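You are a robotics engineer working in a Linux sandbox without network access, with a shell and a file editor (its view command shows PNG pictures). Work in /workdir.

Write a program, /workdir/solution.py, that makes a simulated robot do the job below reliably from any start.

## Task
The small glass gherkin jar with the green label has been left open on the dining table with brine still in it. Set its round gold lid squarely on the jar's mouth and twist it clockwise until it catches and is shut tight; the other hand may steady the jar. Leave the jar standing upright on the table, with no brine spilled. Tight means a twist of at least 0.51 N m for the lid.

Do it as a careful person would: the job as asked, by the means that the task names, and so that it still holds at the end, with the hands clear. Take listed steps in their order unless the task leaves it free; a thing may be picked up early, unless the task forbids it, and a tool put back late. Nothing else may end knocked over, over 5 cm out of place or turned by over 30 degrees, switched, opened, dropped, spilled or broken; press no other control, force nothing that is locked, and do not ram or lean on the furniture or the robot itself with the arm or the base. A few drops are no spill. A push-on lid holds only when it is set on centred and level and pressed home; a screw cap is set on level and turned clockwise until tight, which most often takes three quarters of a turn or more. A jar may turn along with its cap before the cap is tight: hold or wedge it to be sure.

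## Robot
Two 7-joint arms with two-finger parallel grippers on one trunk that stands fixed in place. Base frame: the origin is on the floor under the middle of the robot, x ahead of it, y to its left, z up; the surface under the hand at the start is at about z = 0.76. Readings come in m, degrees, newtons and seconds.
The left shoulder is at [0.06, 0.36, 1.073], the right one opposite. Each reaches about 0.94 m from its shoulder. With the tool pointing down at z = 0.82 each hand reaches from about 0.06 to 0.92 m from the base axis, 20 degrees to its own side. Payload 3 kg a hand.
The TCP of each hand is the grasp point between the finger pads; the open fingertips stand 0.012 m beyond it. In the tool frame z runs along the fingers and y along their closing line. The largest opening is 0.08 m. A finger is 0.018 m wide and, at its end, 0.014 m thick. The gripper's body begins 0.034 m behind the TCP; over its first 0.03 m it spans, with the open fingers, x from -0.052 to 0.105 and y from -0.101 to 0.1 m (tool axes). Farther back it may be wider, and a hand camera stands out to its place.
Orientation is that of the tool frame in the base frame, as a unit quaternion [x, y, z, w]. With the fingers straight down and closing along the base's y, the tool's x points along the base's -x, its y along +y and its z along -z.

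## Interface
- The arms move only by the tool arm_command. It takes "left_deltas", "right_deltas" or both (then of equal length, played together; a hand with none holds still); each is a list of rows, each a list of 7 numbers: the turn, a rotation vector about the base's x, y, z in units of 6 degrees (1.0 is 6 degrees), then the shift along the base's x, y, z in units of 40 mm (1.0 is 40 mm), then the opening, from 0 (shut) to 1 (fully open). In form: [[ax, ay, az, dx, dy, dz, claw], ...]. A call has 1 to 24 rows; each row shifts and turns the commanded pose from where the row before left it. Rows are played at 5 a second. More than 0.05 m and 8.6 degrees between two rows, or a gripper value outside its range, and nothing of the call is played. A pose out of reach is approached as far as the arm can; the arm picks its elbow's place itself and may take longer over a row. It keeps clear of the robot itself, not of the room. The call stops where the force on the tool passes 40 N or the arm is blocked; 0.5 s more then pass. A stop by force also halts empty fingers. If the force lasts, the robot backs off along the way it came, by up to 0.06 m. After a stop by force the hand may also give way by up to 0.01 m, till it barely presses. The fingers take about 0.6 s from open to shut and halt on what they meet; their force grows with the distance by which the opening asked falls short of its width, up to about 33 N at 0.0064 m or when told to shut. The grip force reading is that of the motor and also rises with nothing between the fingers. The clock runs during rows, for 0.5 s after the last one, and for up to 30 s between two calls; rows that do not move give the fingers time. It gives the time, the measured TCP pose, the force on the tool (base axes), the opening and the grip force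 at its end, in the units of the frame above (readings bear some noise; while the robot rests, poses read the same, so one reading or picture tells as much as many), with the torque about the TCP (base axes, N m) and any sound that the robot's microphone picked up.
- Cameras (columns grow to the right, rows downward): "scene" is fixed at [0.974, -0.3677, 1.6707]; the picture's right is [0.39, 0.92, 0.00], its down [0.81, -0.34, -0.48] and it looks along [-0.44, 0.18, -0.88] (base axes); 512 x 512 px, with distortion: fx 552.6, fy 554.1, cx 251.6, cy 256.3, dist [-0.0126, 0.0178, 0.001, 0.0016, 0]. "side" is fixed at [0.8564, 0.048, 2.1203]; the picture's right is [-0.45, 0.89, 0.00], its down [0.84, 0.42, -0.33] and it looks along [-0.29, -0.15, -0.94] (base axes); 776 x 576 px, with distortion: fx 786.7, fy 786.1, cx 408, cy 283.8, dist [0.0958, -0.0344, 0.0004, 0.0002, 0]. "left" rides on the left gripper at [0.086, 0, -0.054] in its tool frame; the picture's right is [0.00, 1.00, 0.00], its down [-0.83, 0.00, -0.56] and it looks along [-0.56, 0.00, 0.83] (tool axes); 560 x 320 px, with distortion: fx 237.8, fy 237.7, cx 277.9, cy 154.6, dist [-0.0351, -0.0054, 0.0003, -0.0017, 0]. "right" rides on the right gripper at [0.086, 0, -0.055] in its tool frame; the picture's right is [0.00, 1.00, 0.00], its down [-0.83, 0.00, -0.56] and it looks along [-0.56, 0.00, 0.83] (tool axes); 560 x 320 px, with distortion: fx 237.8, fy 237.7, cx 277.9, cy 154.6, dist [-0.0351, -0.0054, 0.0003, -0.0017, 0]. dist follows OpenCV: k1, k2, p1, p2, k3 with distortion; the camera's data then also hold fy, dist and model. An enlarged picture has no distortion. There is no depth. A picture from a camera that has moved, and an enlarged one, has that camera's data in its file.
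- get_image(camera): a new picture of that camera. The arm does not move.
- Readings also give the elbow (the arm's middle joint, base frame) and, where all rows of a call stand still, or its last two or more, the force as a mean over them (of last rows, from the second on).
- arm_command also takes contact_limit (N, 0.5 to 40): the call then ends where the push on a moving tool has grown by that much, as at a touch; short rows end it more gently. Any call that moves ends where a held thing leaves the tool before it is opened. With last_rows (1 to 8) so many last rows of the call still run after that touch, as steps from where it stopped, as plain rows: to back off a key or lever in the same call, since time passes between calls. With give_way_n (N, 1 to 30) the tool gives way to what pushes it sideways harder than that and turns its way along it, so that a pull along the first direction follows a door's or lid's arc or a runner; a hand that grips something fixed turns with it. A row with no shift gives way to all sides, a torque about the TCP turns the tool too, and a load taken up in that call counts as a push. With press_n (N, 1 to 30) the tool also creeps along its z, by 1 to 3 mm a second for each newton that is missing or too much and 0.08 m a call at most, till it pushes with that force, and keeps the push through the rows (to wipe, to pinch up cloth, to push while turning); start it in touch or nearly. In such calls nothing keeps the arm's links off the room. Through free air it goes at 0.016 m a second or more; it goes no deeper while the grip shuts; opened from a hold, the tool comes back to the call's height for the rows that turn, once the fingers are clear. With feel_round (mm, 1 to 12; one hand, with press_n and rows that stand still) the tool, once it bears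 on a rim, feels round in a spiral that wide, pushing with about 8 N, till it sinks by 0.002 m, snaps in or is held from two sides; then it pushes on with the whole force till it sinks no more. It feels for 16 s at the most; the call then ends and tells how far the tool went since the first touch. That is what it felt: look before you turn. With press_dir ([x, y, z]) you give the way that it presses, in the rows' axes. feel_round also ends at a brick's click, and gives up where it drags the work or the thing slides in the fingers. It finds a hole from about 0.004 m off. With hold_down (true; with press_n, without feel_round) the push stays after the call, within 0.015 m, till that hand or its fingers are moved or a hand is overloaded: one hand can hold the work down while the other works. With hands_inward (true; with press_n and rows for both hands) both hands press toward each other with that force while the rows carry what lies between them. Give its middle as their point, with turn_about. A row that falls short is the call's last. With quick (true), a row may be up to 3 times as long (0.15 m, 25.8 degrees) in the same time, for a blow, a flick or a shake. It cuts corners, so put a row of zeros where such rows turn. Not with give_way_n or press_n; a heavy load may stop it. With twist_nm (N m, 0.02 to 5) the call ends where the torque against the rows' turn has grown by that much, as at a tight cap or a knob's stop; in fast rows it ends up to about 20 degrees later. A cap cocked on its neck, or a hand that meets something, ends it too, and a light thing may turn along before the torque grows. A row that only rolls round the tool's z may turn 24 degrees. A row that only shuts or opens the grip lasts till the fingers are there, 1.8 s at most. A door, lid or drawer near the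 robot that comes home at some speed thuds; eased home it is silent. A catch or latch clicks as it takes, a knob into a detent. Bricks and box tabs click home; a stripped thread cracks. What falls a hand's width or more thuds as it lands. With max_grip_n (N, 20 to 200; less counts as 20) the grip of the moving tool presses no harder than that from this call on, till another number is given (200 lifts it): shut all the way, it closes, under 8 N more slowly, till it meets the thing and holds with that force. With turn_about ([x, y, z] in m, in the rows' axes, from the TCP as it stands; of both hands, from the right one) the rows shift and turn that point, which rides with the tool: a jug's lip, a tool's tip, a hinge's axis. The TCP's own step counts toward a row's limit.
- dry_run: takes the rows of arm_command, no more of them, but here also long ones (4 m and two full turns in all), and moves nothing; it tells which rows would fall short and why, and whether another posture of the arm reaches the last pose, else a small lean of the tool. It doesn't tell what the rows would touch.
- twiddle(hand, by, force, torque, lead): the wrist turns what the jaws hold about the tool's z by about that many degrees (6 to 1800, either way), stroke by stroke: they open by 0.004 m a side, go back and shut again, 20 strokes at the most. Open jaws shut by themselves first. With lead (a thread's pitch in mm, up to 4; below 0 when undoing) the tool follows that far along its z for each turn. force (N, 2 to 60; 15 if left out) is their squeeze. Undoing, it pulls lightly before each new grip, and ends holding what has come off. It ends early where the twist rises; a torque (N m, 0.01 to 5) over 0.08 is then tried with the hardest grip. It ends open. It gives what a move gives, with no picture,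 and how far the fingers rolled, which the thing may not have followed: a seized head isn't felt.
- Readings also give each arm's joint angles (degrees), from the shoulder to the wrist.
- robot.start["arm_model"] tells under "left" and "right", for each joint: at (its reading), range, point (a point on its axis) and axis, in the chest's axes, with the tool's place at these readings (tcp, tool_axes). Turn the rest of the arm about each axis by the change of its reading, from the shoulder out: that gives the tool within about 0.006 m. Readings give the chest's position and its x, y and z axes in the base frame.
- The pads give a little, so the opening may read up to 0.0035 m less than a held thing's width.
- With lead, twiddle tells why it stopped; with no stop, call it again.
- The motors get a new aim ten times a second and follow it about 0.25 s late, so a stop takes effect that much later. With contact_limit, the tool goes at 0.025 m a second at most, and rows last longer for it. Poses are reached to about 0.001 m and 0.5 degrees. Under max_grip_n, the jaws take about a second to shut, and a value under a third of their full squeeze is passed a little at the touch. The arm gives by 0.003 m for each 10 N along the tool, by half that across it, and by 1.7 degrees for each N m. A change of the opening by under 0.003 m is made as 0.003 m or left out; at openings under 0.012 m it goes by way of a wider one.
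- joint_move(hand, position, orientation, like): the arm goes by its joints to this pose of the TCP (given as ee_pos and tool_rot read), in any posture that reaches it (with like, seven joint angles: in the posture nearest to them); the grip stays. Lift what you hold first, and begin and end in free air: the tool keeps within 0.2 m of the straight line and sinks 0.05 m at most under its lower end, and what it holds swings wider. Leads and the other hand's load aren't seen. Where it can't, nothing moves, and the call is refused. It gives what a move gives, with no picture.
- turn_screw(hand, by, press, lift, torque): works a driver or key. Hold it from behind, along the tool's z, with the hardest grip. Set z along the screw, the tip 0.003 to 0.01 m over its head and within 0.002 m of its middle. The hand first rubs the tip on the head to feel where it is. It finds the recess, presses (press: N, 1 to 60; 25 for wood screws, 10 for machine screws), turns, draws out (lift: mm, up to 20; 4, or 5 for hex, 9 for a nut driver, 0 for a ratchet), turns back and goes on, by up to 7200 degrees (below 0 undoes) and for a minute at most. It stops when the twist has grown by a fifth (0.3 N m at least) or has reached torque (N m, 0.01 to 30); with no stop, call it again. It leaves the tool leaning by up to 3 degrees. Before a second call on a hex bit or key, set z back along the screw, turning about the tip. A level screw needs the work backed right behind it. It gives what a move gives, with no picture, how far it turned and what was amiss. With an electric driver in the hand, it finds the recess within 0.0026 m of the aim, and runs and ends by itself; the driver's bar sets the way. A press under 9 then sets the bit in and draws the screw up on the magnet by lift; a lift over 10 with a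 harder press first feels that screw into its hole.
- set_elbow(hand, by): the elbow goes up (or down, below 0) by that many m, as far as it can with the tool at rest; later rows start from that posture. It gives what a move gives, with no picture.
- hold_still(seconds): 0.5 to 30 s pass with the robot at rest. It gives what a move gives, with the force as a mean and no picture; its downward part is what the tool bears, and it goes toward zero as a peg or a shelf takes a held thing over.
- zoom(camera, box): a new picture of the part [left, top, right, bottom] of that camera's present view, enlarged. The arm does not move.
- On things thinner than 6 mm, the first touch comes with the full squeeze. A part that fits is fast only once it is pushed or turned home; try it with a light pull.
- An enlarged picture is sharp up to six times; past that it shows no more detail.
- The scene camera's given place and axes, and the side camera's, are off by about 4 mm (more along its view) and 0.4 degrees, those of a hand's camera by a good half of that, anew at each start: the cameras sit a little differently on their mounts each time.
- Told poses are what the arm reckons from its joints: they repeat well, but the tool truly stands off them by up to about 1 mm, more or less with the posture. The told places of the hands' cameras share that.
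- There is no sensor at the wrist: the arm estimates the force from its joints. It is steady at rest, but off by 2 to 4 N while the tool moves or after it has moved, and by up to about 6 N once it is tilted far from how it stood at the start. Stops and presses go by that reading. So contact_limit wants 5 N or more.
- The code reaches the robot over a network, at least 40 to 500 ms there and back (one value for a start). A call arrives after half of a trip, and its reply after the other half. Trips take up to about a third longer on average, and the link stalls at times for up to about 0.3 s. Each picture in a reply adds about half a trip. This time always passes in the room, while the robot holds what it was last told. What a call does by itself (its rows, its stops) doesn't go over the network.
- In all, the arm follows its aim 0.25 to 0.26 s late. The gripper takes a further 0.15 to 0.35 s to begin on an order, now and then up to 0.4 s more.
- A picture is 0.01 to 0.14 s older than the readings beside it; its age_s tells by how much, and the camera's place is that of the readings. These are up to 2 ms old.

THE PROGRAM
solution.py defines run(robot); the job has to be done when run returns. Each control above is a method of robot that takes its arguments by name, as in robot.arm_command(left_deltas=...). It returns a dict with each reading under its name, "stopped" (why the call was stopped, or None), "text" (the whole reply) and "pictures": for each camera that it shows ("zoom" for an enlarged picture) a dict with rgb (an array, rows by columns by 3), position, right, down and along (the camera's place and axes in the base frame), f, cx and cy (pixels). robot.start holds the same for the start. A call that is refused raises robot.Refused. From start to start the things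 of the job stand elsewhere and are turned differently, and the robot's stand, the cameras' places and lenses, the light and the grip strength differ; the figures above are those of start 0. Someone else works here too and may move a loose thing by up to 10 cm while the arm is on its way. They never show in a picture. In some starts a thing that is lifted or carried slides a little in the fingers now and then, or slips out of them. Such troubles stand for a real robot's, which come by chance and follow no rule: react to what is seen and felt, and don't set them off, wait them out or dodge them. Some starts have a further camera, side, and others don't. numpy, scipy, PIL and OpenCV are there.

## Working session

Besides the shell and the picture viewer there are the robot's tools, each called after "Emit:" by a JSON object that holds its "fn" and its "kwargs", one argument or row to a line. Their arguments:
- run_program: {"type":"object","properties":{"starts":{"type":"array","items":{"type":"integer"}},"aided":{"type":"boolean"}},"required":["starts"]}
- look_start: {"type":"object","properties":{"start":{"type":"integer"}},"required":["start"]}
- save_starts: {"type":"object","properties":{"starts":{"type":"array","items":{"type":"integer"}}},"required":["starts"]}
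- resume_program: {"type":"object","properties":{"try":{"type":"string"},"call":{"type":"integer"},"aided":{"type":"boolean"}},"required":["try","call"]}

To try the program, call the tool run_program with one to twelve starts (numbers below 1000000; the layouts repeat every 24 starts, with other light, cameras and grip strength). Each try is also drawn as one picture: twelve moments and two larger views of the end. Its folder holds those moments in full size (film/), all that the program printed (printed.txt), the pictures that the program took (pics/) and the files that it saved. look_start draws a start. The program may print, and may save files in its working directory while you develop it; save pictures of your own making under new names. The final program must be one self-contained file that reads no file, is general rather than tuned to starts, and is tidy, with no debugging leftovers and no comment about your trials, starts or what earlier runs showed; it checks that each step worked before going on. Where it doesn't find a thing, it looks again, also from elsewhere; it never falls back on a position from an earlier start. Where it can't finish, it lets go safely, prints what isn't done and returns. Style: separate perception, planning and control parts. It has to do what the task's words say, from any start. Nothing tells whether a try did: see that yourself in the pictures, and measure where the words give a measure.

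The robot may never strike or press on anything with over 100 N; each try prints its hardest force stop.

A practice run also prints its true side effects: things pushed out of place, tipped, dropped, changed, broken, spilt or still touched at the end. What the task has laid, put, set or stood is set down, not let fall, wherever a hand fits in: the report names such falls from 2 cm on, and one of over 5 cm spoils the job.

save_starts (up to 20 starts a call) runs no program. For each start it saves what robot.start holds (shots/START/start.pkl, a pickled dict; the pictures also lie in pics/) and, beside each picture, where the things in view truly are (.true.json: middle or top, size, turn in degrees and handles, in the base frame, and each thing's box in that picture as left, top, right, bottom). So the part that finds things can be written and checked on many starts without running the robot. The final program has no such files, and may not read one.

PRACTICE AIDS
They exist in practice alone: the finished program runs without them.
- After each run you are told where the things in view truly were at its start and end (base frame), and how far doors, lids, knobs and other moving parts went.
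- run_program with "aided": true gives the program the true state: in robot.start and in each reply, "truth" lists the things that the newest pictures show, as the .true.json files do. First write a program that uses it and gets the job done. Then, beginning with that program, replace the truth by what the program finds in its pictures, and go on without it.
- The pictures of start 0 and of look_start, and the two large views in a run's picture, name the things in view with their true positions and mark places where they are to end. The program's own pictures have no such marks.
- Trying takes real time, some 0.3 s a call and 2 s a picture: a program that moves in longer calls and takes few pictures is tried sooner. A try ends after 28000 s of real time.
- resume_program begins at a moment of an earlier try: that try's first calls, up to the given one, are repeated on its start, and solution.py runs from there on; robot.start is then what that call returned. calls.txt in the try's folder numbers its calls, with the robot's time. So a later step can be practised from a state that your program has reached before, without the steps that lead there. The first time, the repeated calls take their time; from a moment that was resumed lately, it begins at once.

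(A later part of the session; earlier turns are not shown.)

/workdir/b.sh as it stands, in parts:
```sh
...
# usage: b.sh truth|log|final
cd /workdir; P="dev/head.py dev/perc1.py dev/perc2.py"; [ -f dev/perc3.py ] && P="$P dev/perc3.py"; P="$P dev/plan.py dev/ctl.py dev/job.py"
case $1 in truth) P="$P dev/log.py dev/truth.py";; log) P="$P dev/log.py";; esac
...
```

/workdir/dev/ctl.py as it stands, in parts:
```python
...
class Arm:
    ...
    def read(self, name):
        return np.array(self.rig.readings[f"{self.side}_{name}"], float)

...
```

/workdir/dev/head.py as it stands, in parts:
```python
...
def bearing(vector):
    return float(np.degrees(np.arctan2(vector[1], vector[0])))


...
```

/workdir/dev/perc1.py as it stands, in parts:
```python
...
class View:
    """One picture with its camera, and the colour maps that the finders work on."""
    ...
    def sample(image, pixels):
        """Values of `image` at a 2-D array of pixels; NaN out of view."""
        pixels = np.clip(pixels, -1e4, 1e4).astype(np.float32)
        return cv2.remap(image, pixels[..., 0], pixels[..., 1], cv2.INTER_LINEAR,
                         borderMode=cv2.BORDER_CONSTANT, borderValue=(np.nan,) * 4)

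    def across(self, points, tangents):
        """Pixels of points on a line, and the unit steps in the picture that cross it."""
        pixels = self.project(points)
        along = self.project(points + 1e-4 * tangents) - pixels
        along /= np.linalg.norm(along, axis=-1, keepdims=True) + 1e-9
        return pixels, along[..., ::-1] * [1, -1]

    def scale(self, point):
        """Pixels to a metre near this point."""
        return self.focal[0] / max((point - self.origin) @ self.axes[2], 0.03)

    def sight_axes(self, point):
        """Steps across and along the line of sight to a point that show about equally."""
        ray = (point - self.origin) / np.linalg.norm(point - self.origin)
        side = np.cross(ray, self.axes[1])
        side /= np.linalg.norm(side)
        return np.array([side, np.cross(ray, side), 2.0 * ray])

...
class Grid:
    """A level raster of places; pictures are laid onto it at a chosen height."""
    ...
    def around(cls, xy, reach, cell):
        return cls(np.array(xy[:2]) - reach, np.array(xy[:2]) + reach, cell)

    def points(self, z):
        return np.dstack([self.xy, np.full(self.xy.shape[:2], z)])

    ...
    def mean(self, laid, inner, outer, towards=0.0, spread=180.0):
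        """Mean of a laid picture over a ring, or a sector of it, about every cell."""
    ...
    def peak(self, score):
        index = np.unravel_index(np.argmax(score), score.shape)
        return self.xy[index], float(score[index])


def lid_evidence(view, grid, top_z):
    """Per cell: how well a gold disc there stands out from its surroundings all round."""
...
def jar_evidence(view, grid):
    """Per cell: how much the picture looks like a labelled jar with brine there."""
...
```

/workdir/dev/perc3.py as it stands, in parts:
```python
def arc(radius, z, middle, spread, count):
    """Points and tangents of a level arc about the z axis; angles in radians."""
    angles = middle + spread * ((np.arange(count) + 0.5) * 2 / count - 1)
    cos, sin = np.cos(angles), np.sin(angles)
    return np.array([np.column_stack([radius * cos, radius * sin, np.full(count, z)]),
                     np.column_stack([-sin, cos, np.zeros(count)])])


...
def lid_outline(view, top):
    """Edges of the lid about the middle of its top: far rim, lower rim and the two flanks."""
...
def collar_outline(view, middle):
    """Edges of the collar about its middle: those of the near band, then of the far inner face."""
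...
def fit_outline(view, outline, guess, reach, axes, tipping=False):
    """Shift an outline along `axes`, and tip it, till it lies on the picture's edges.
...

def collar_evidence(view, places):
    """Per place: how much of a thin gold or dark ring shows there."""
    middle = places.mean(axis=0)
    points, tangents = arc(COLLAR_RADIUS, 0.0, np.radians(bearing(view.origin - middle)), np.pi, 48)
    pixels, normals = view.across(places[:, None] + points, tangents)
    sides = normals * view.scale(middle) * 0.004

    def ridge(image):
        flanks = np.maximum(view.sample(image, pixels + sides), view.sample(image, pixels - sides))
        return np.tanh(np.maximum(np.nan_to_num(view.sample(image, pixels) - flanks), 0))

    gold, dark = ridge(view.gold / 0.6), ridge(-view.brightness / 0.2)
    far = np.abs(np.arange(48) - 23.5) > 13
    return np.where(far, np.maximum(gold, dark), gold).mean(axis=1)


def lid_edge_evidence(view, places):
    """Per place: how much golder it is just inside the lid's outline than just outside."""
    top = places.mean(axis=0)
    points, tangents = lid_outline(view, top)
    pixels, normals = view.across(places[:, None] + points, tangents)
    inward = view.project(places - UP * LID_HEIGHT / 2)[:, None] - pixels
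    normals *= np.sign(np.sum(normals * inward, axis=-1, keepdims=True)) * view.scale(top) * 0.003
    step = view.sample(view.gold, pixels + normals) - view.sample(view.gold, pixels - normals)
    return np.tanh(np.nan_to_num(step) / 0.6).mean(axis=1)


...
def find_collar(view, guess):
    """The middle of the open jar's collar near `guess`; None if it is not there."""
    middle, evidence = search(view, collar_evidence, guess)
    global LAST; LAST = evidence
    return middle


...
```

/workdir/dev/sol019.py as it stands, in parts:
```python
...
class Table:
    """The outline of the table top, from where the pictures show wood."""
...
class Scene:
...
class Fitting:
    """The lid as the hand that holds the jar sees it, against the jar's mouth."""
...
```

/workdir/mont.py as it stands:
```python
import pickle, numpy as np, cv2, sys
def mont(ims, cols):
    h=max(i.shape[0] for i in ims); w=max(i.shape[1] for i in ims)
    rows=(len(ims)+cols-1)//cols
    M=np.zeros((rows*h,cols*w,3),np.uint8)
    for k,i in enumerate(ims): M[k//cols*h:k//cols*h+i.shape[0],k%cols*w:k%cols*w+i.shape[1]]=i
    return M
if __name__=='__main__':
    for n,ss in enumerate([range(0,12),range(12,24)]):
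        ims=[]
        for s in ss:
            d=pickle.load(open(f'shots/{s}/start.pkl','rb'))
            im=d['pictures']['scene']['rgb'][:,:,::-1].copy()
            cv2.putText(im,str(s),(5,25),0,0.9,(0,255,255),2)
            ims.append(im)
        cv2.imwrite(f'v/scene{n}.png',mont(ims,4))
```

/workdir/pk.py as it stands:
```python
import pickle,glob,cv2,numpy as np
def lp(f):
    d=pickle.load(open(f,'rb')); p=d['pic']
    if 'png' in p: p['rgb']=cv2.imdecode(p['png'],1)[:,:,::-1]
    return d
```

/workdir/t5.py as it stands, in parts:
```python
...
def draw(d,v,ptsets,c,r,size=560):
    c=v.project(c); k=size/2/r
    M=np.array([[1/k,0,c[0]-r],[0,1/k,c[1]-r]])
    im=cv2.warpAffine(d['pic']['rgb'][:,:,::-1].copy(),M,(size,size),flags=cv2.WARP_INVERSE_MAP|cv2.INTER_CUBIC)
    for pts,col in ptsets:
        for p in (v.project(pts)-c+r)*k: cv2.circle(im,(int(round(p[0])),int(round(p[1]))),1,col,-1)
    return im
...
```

```bash
cd /workdir && cat > dev/perc4.py <<'EOF'


def find_neck(view, guess):
    """The collar's middle as the holding hand sees it, in its camera's axes; None if it is not there."""
    middle = find_collar(view, guess)
    if middle is None:
        return None
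    middle, _, share = fit_outline(view, collar_outline(view, middle), middle, 0.003, view.sight_axes(middle))
    global LAST; LAST=share
    return view.axes @ (middle - view.origin)


def find_fitting(view, neck, top_z, reach):
    """How the lid lies to the neck, sought within `reach` of its axis at `top_z`; None if it is not there."""
    middle = view.origin + neck @ view.axes
    if REFIT:
        middle, _, _ = fit_outline(view, collar_outline(view, middle)[:, :40], middle, 0.001, np.eye(3)[:2])
    top = middle + (top_z - COLLAR_Z) * UP
    top, slopes, share = fit_outline(view, lid_outline(view, top), top, reach, view.sight_axes(top), tipping=True)
    global LAST; LAST=share
    normal = np.r_[-slopes, 1.0]
    return Fitting((top - middle)[:2], COLLAR_Z + (top - middle)[2], normal / np.linalg.norm(normal))


def open_jar_place(views, grid, jar_like):
    """Of the most jar-like places, the one where the views agree on a collar; None if they do not."""
    found = []
    for _ in range(3):
        place, likeness = grid.peak(jar_like)
        jar_like = jar_like * (np.linalg.norm(grid.xy - place, axis=-1) > 0.07)
        patch = Grid.around(place, 0.05, 0.002)
        places = patch.points(COLLAR_Z)
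        rings = np.array([collar_evidence(view, places.reshape(-1, 3)).reshape(places.shape[:2]) for view in views])
        agreed = ndimage.maximum_filter(rings, (1, 7, 7)).sum(axis=0)
        place, evidence = patch.peak(0.8 * agreed + 0.2 * rings.sum(axis=0))
        found.append((evidence + 0.3 * likeness, evidence, place))
    _, evidence, place = max(found, key=lambda candidate: candidate[0])
    return place if evidence > 0.25 + 0.08 * len(views) else None


def read_scene(views):
    """The table, the jar and the lid from several views; None unless all are plain to see."""
    grid = Grid((0.2, -0.75), (1.25, 0.65), 0.003)

    def lid_at(z):
        evidence = np.array([lid_evidence(view, grid, z) for view in views])
        return grid.peak(evidence.sum(axis=0) - 0.5 * evidence.max(axis=0))

    (lying, on_table), (raised, on_jar) = (lid_at(top_z - LID_HEIGHT / 2) for top_z in (LYING_TOP_Z, SHUT_TOP_Z))
    if max(on_table, on_jar) < 0.9:
        return None
    if on_jar > on_table:
        return Scene(Table(views, grid), raised, raised, lid_on_jar=True)
    jar = open_jar_place(views, grid, sum(jar_evidence(view, grid) for view in views))
    return None if jar is None else Scene(Table(views, grid), jar, lying, lid_on_jar=False)
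EOF
cat > t11.py <<'EOF'
import sys,time
from pk import *
exec(''.join(open('dev/%s.py'%n).read() for n in ('head','perc1','perc2','perc3','perc4')))
np.set_printoptions(precision=1,suppress=True,linewidth=200,floatmode='fixed')
from collections import defaultdict
REFIT=int(sys.argv[1]); reach=float(sys.argv[2]); R=defaultdict(list); rng=np.random.default_rng(0)
for r in sorted(glob.glob('runs/019_*')+glob.glob('runs/022_*')):
    for f in sorted(glob.glob(r+'/p*right*.pkl')):
        w=f.split('_',3)[3][:-4]
        if not w.endswith(('seat_lid','set_lid_on','screw_tight')): continue
        d=lp(f); v=View(d['pic']); T=d['truth']; J=at(T['jar']['centre'],COLLAR_Z); L=np.array(T['lid']['centre'])+[0,0,.007]
        if w=='set_lid_on':
            neck=find_neck(v,J); R['neck'].append((np.r_[(v.origin+neck@v.axes-J)*1000,0,LAST*100],f)); continue
        ft=find_fitting(v,neck,L[2]+rng.uniform(-.0015,.0015),reach)
        k='hover' if L[2]>0.884 else 'rim' if L[2]>0.878 else 'seated' if w.endswith('seat_lid') else 'screw' if L[2]>0.8725 else 'tight'
        R[k].append((np.r_[(ft.offset-((L-J)[:2] if k in('hover','rim') else 0))*1000,(ft.top_z-L[2])*1000,ft.tilt-T['lid']['tilt'],LAST*100],f))
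for k,L in R.items():
    a=np.array([l[0] for l in L]); print(k,len(a),'med',np.median(a,0),'sd',a.std(0),'min',a.min(0),'max',a.max(0),L[np.argmax(np.abs(a[:,1]))][1][5:22],L[np.argmax(np.abs(a[:,3]))][1][5:22])
EOF
export OMP_NUM_THREADS=1 OPENBLAS_NUM_THREADS=1; (python3 t11.py 0 0.003; python3 t11.py 0 0.008) > v/a.txt 2>&1 & (python3 t11.py 1 0.003; python3 t11.py 1 0.008) > v/b.txt 2>&1; wait; cat v/a.txt v/b.txt
```

```text
neck 24 med [-0.3 -1.1  0.4  0.0 98.3] sd [1.3 3.0 2.6 0.0 2.6] min [-3.6 -7.3 -4.3  0.0 89.8] max [  2.6   4.5   5.5   0.0 100.0] 022_start24/p022_ 019_start1/p018_r
hover 56 med [  0.1   0.0  -0.2   0.8 100.0] sd [0.4 0.4 0.5 0.5 0.4] min [-0.8 -0.6 -3.2 -0.8 98.1] max [  0.9   1.2   0.4   1.5 100.0] 022_start25/p022_ 022_start24/p027_
seated 24 med [  0.0   0.0  -0.3   0.5 100.0] sd [0.1 0.3 0.8 0.3 0.9] min [-0.1 -0.4 -3.4  0.2 97.1] max [  0.3   1.3   0.7   1.3 100.0] 022_start25/p023_ 022_start24/p029_
screw 72 med [ 0.1  0.1 -0.4  1.0 99.0] sd [0.1 0.3 0.6 0.3 1.4] min [-0.2 -0.2 -3.0  0.4 93.3] max [  0.5   1.4   0.7   2.1 100.0] 022_start25/p028_ 022_start17/p035_
tight 76 med [ 0.1  0.2 -0.3  0.8 98.1] sd [0.2 0.6 0.7 0.3 1.2] min [-0.4 -1.5 -3.2  0.1 95.2] max [  0.8   3.7   1.1   1.4 100.0] 019_start7/p027_r 019_start10/p030_
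rim 2 med [ -0.0   0.1  -0.1   0.4 100.0] sd [0.2 0.2 0.1 0.0 0.0] min [ -0.2  -0.0  -0.2   0.4 100.0] max [  0.2   0.3   0.1   0.4 100.0] 022_start21/p024_ 022_start18/p024_
neck 24 med [-0.3 -1.1  0.4  0.0 98.3] sd [1.3 3.0 2.6 0.0 2.6] min [-3.6 -7.3 -4.3  0.0 89.8] max [  2.6   4.5   5.5   0.0 100.0] 022_start24/p022_ 019_start1/p018_r
hover 56 med [  0.1   0.0  -0.2   0.8 100.0] sd [0.4 0.4 0.5 0.5 0.4] min [-0.8 -0.7 -3.2 -0.7 98.1] max [  0.9   1.3   0.4   1.7 100.0] 022_start25/p022_ 022_start24/p027_
seated 24 med [ 0.0  0.0 -0.3  0.5 99.5] sd [0.7 1.7 2.2 0.7 6.5] min [-0.1 -8.2 -3.4  0.0 67.3] max [  3.3   1.3  10.3   3.7 100.0] 022_start22/p021_ 022_start22/p021_
screw 72 med [ 0.1  0.1 -0.4  1.0 99.0] sd [1.0 1.2 1.3 0.6 3.9] min [-5.9 -7.3 -3.1  0.3 75.0] max [  0.5   1.4   7.1   4.7 100.0] 022_start22/p025_ 022_start22/p025_
tight 76 med [ 0.0  0.2 -0.3  0.8 98.1] sd [0.8 1.1 1.4 1.4 3.6] min [-6.1 -6.6 -3.2  0.2 73.1] max [  2.4   2.7   9.8   5.3 100.0] 022_start22/p027_ 022_start18/p033_
rim 2 med [ -0.0   0.2  -0.1   0.5 100.0] sd [0.2 0.2 0.2 0.0 0.0] min [ -0.2  -0.1  -0.3   0.5 100.0] max [  0.2   0.4   0.0   0.5 100.0] 022_start21/p024_ 022_start18/p024_
neck 24 med [-0.3 -1.1  0.4  0.0 98.3] sd [1.3 3.0 2.6 0.0 2.6] min [-3.6 -7.3 -4.3  0.0 89.8] max [  2.6   4.5   5.5   0.0 100.0] 022_start24/p022_ 019_start1/p018_r
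hover 56 med [  0.2  -0.0  -0.2   0.8 100.0] sd [0.4 0.4 0.5 0.5 0.4] min [-0.7 -0.7 -3.2 -0.8 98.1] max [  1.0   1.2   0.4   1.4 100.0] 022_start25/p022_ 022_start24/p026_
seated 24 med [  0.2  -0.1  -0.3   0.5 100.0] sd [0.2 0.3 0.8 0.3 0.9] min [-0.1 -0.5 -3.4  0.2 97.1] max [  0.5   1.1   0.7   1.4 100.0] 022_start25/p023_ 022_start24/p029_
screw 72 med [-0.0 -0.0 -0.4  0.9 99.0] sd [0.2 0.3 0.6 0.4 1.4] min [-0.5 -0.5 -3.0  0.4 94.2] max [  0.4   1.1   0.8   2.2 100.0] 022_start25/p028_ 022_start21/p029_
tight 76 med [-0.0  0.1 -0.3  0.7 98.1] sd [0.2 0.3 0.6 0.3 1.2] min [-0.4 -0.5 -3.2  0.1 95.2] max [  0.5   1.0   1.0   1.3 100.0] 022_start25/p031_ 019_start3/p037_r
rim 2 med [  0.2   0.0  -0.1   0.5 100.0] sd [0.2 0.2 0.1 0.0 0.0] min [ -0.0  -0.2  -0.2   0.4 100.0] max [  0.4   0.2   0.0   0.5 100.0] 022_start21/p024_ 022_start18/p024_
neck 24 med [-0.3 -1.1  0.4  0.0 98.3] sd [1.3 3.0 2.6 0.0 2.6] min [-3.6 -7.3 -4.3  0.0 89.8] max [  2.6   4.5   5.5   0.0 100.0] 022_start24/p022_ 019_start1/p018_r
hover 56 med [  0.2   0.0  -0.2   0.8 100.0] sd [0.4 0.4 0.5 0.5 0.5] min [-0.7 -0.6 -3.3 -0.7 98.1] max [  1.0   1.3   0.4   1.4 100.0] 022_start25/p022_ 019_start2/p024_r
seated 24 med [ 0.1 -0.1 -0.4  0.7 99.0] sd [0.7 1.7 2.1 0.6 6.9] min [-0.2 -8.6 -3.3  0.2 65.4] max [  3.4   1.1   9.1   2.3 100.0] 022_start22/p021_ 022_start18/p025_
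screw 72 med [-0.0 -0.0 -0.4  1.0 99.0] sd [0.8 1.0 1.0 0.6 3.0] min [-6.5 -7.7 -2.9  0.3 76.0] max [  0.5   1.1   6.1   4.2 100.0] 022_start22/p025_ 022_start22/p025_
tight 76 med [-0.0 -0.2 -0.3  0.9 99.0] sd [0.8 1.1 1.5 1.6 4.0] min [-6.8 -7.1 -3.9  0.2 75.0] max [  2.2   0.4   9.6   5.3 100.0] 022_start22/p028_ 022_start16/p033_
rim 2 med [  0.2   0.1  -0.0   0.4 100.0] sd [0.1 0.2 0.1 0.1 0.0] min [  0.0  -0.1  -0.1   0.3 100.0] max [  0.3   0.2   0.0   0.5 100.0] 022_start21/p024_ 022_start18/p024_
```

```bash
cd /workdir && cat > t12.py <<'EOF'
from t5 import draw,posed,mont
import sys
from pk import *
exec(''.join(open('dev/%s.py'%n).read() for n in ('head','perc1','perc2','perc3','perc4')))
np.set_printoptions(precision=1,suppress=True,linewidth=200,floatmode='fixed')
ims=[]
for r in sys.argv[1:]:
    f=sorted(glob.glob('runs/'+r+'/p*right_set_lid_on.pkl'))[0]
    d=lp(f); v=View(d['pic']); J=at(d['truth']['jar']['centre'],COLLAR_Z)
    c=find_collar(v,J); n=v.origin+find_neck(v,J)@v.axes; print(r,(c-J)*1000,(n-J)*1000,LAST)
    ims.append(draw(d,v,[(collar_outline(v,n)[0]+n,(255,0,0))],J-[0,0,0.004],0.042*v.scale(J)))
cv2.imwrite('v/a.png',mont(ims,3))
EOF
python3 t12.py 022_start25 022_start24 022_start22
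```

```text
022_start25 [-0.5 -0.3 -3.3] [-0.6 -2.4  0.7] 0.8983050847457628
022_start24 [-1.1 -6.1  3.0] [-1.1 -7.3  4.6] 0.9491525423728814
022_start22 [ 1.3  1.6 -0.9] [0.6 0.5 0.6] 0.9661016949152542
```

View /workdir/v/a.png

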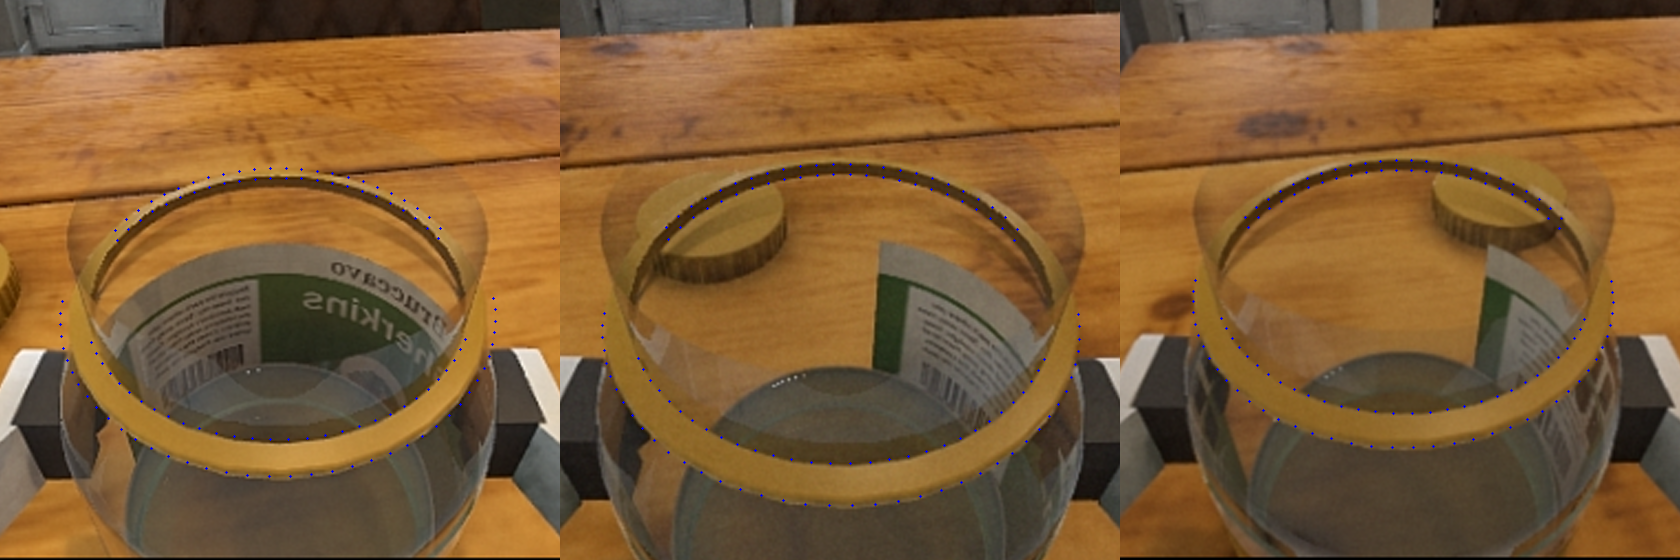

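```bash
cd /workdir && python3 - <<'EOF'
s=open('dev/perc3.py').read()
i=s.index('def collar_evidence'); j=s.index('def lid_edge_evidence')
s=s[:i]+'''def collar_evidence(view, places):
    """Per place: how much of a thin ring shows there, gold in front and gold or dark behind."""
    middle = places.mean(axis=0)
    near = np.radians(bearing(view.origin - middle))
    points, tangents = np.concatenate([arc(0.0286, 0.0003, near, 1.7, 26),
                                       arc(0.0273, -0.0005, near + np.pi, np.pi - 1.7, 22)], axis=1)
    pixels, normals = view.across(places[:, None] + points, tangents)
    sides = normals * view.scale(middle) * 0.004

    def ridge(image):
        flanks = np.maximum(view.sample(image, pixels + sides), view.sample(image, pixels - sides))
        return np.tanh(np.maximum(np.nan_to_num(view.sample(image, pixels) - flanks), 0))

    gold, dark = ridge(view.gold / 0.6), ridge(-view.brightness / 0.2)
    return np.maximum(gold, dark * (np.arange(len(points)) >= 26)).mean(axis=1)


'''+s[j:]
open('dev/perc3.py','w').write(s)
EOF
sed -i 's/middle, 0.003, view.sight_axes(middle))/middle, 0.001, view.sight_axes(middle))/' dev/perc4.py
sed -i 's/print(r,(c-J)\*1000,(n-J)\*1000,LAST)/print(r,(c-n)*1000,round(LAST,2))/' t12.py; python3 t12.py $(ls runs | grep -E '^(019|022)'); python3 t11.py 1 0.003
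```

```text
019_start1 [-0.1  0.4  0.3] 1.0
019_start10 [ 0.1  0.8 -0.5] 0.96
019_start11 [0.3 0.3 0.0] 0.92
019_start12 [0.0 0.4 0.1] 0.98
019_start13 [-0.1  0.6  0.2] 0.94
019_start2 [ 0.4  0.6 -0.4] 0.99
019_start3 [ 0.2  0.4 -0.3] 0.99
019_start5 [ 0.0  0.4 -0.0] 1.0
019_start6 [-0.1  0.5  0.3] 0.95
019_start7 [0.1 0.1 0.2] 0.96
019_start8 [-0.2  0.6 -0.2] 0.98
019_start9 [ 0.1  0.6 -0.6] 1.0
022_start14 [0.3 0.2 0.3] 1.0
022_start15 [-0.5  0.1  0.0] 0.99
022_start16 [ 0.3  0.3 -0.2] 0.99
022_start17 [-0.5 -0.4  0.2] 0.97
022_start18 [0.0 0.4 0.1] 0.97
022_start19 [ 0.1  0.6 -0.2] 1.0
022_start20 [0.2 0.4 0.2] 0.97
022_start21 [ 0.0  0.8 -0.5] 1.0
022_start22 [0.6 0.2 0.2] 0.97
022_start24 [-0.1  0.0  0.2] 0.95
022_start25 [ 0.1  0.8 -0.3] 0.99
022_start47 [ 0.0  0.6 -0.2] 1.0
neck 24 med [-0.3 -1.0 -0.3  0.0 98.7] sd [1.3 3.0 2.7 0.0 2.2] min [-3.6 -7.3 -4.3  0.0 92.4] max [  2.7   4.5   5.5   0.0 100.0] 022_start24/p022_ 019_start1/p018_r
hover 56 med [  0.2  -0.0  -0.2   0.8 100.0] sd [0.4 0.4 0.3 0.5 0.4] min [-0.7 -0.6 -0.7 -0.8 98.1] max [  1.0   0.9   0.4   1.5 100.0] 019_start2/p024_r 022_start24/p027_
seated 24 med [  0.2  -0.1  -0.4   0.6 100.0] sd [0.2 0.2 0.5 0.3 0.9] min [-0.1 -0.5 -0.8  0.2 97.1] max [  0.5   0.3   0.8   1.3 100.0] 019_start1/p023_r 022_start24/p029_
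screw 72 med [-0.0 -0.0 -0.4  1.0 99.0] sd [0.2 0.3 0.3 0.4 1.4] min [-0.5 -0.5 -1.0  0.4 95.2] max [  0.4   0.4   0.8   2.2 100.0] 022_start21/p029_ 022_start21/p029_
tight 76 med [-0.0  0.0 -0.3  0.8 98.1] sd [0.2 0.2 0.4 0.3 1.2] min [-0.5 -0.4 -0.7  0.0 95.2] max [  0.6   0.4   1.1   1.3 100.0] 022_start18/p031_ 019_start3/p037_r
rim 2 med [  0.2   0.0  -0.1   0.5 100.0] sd [0.1 0.2 0.1 0.0 0.0] min [  0.0  -0.2  -0.2   0.4 100.0] max [  0.3   0.3   0.0   0.5 100.0] 022_start21/p024_ 022_start18/p024_
```

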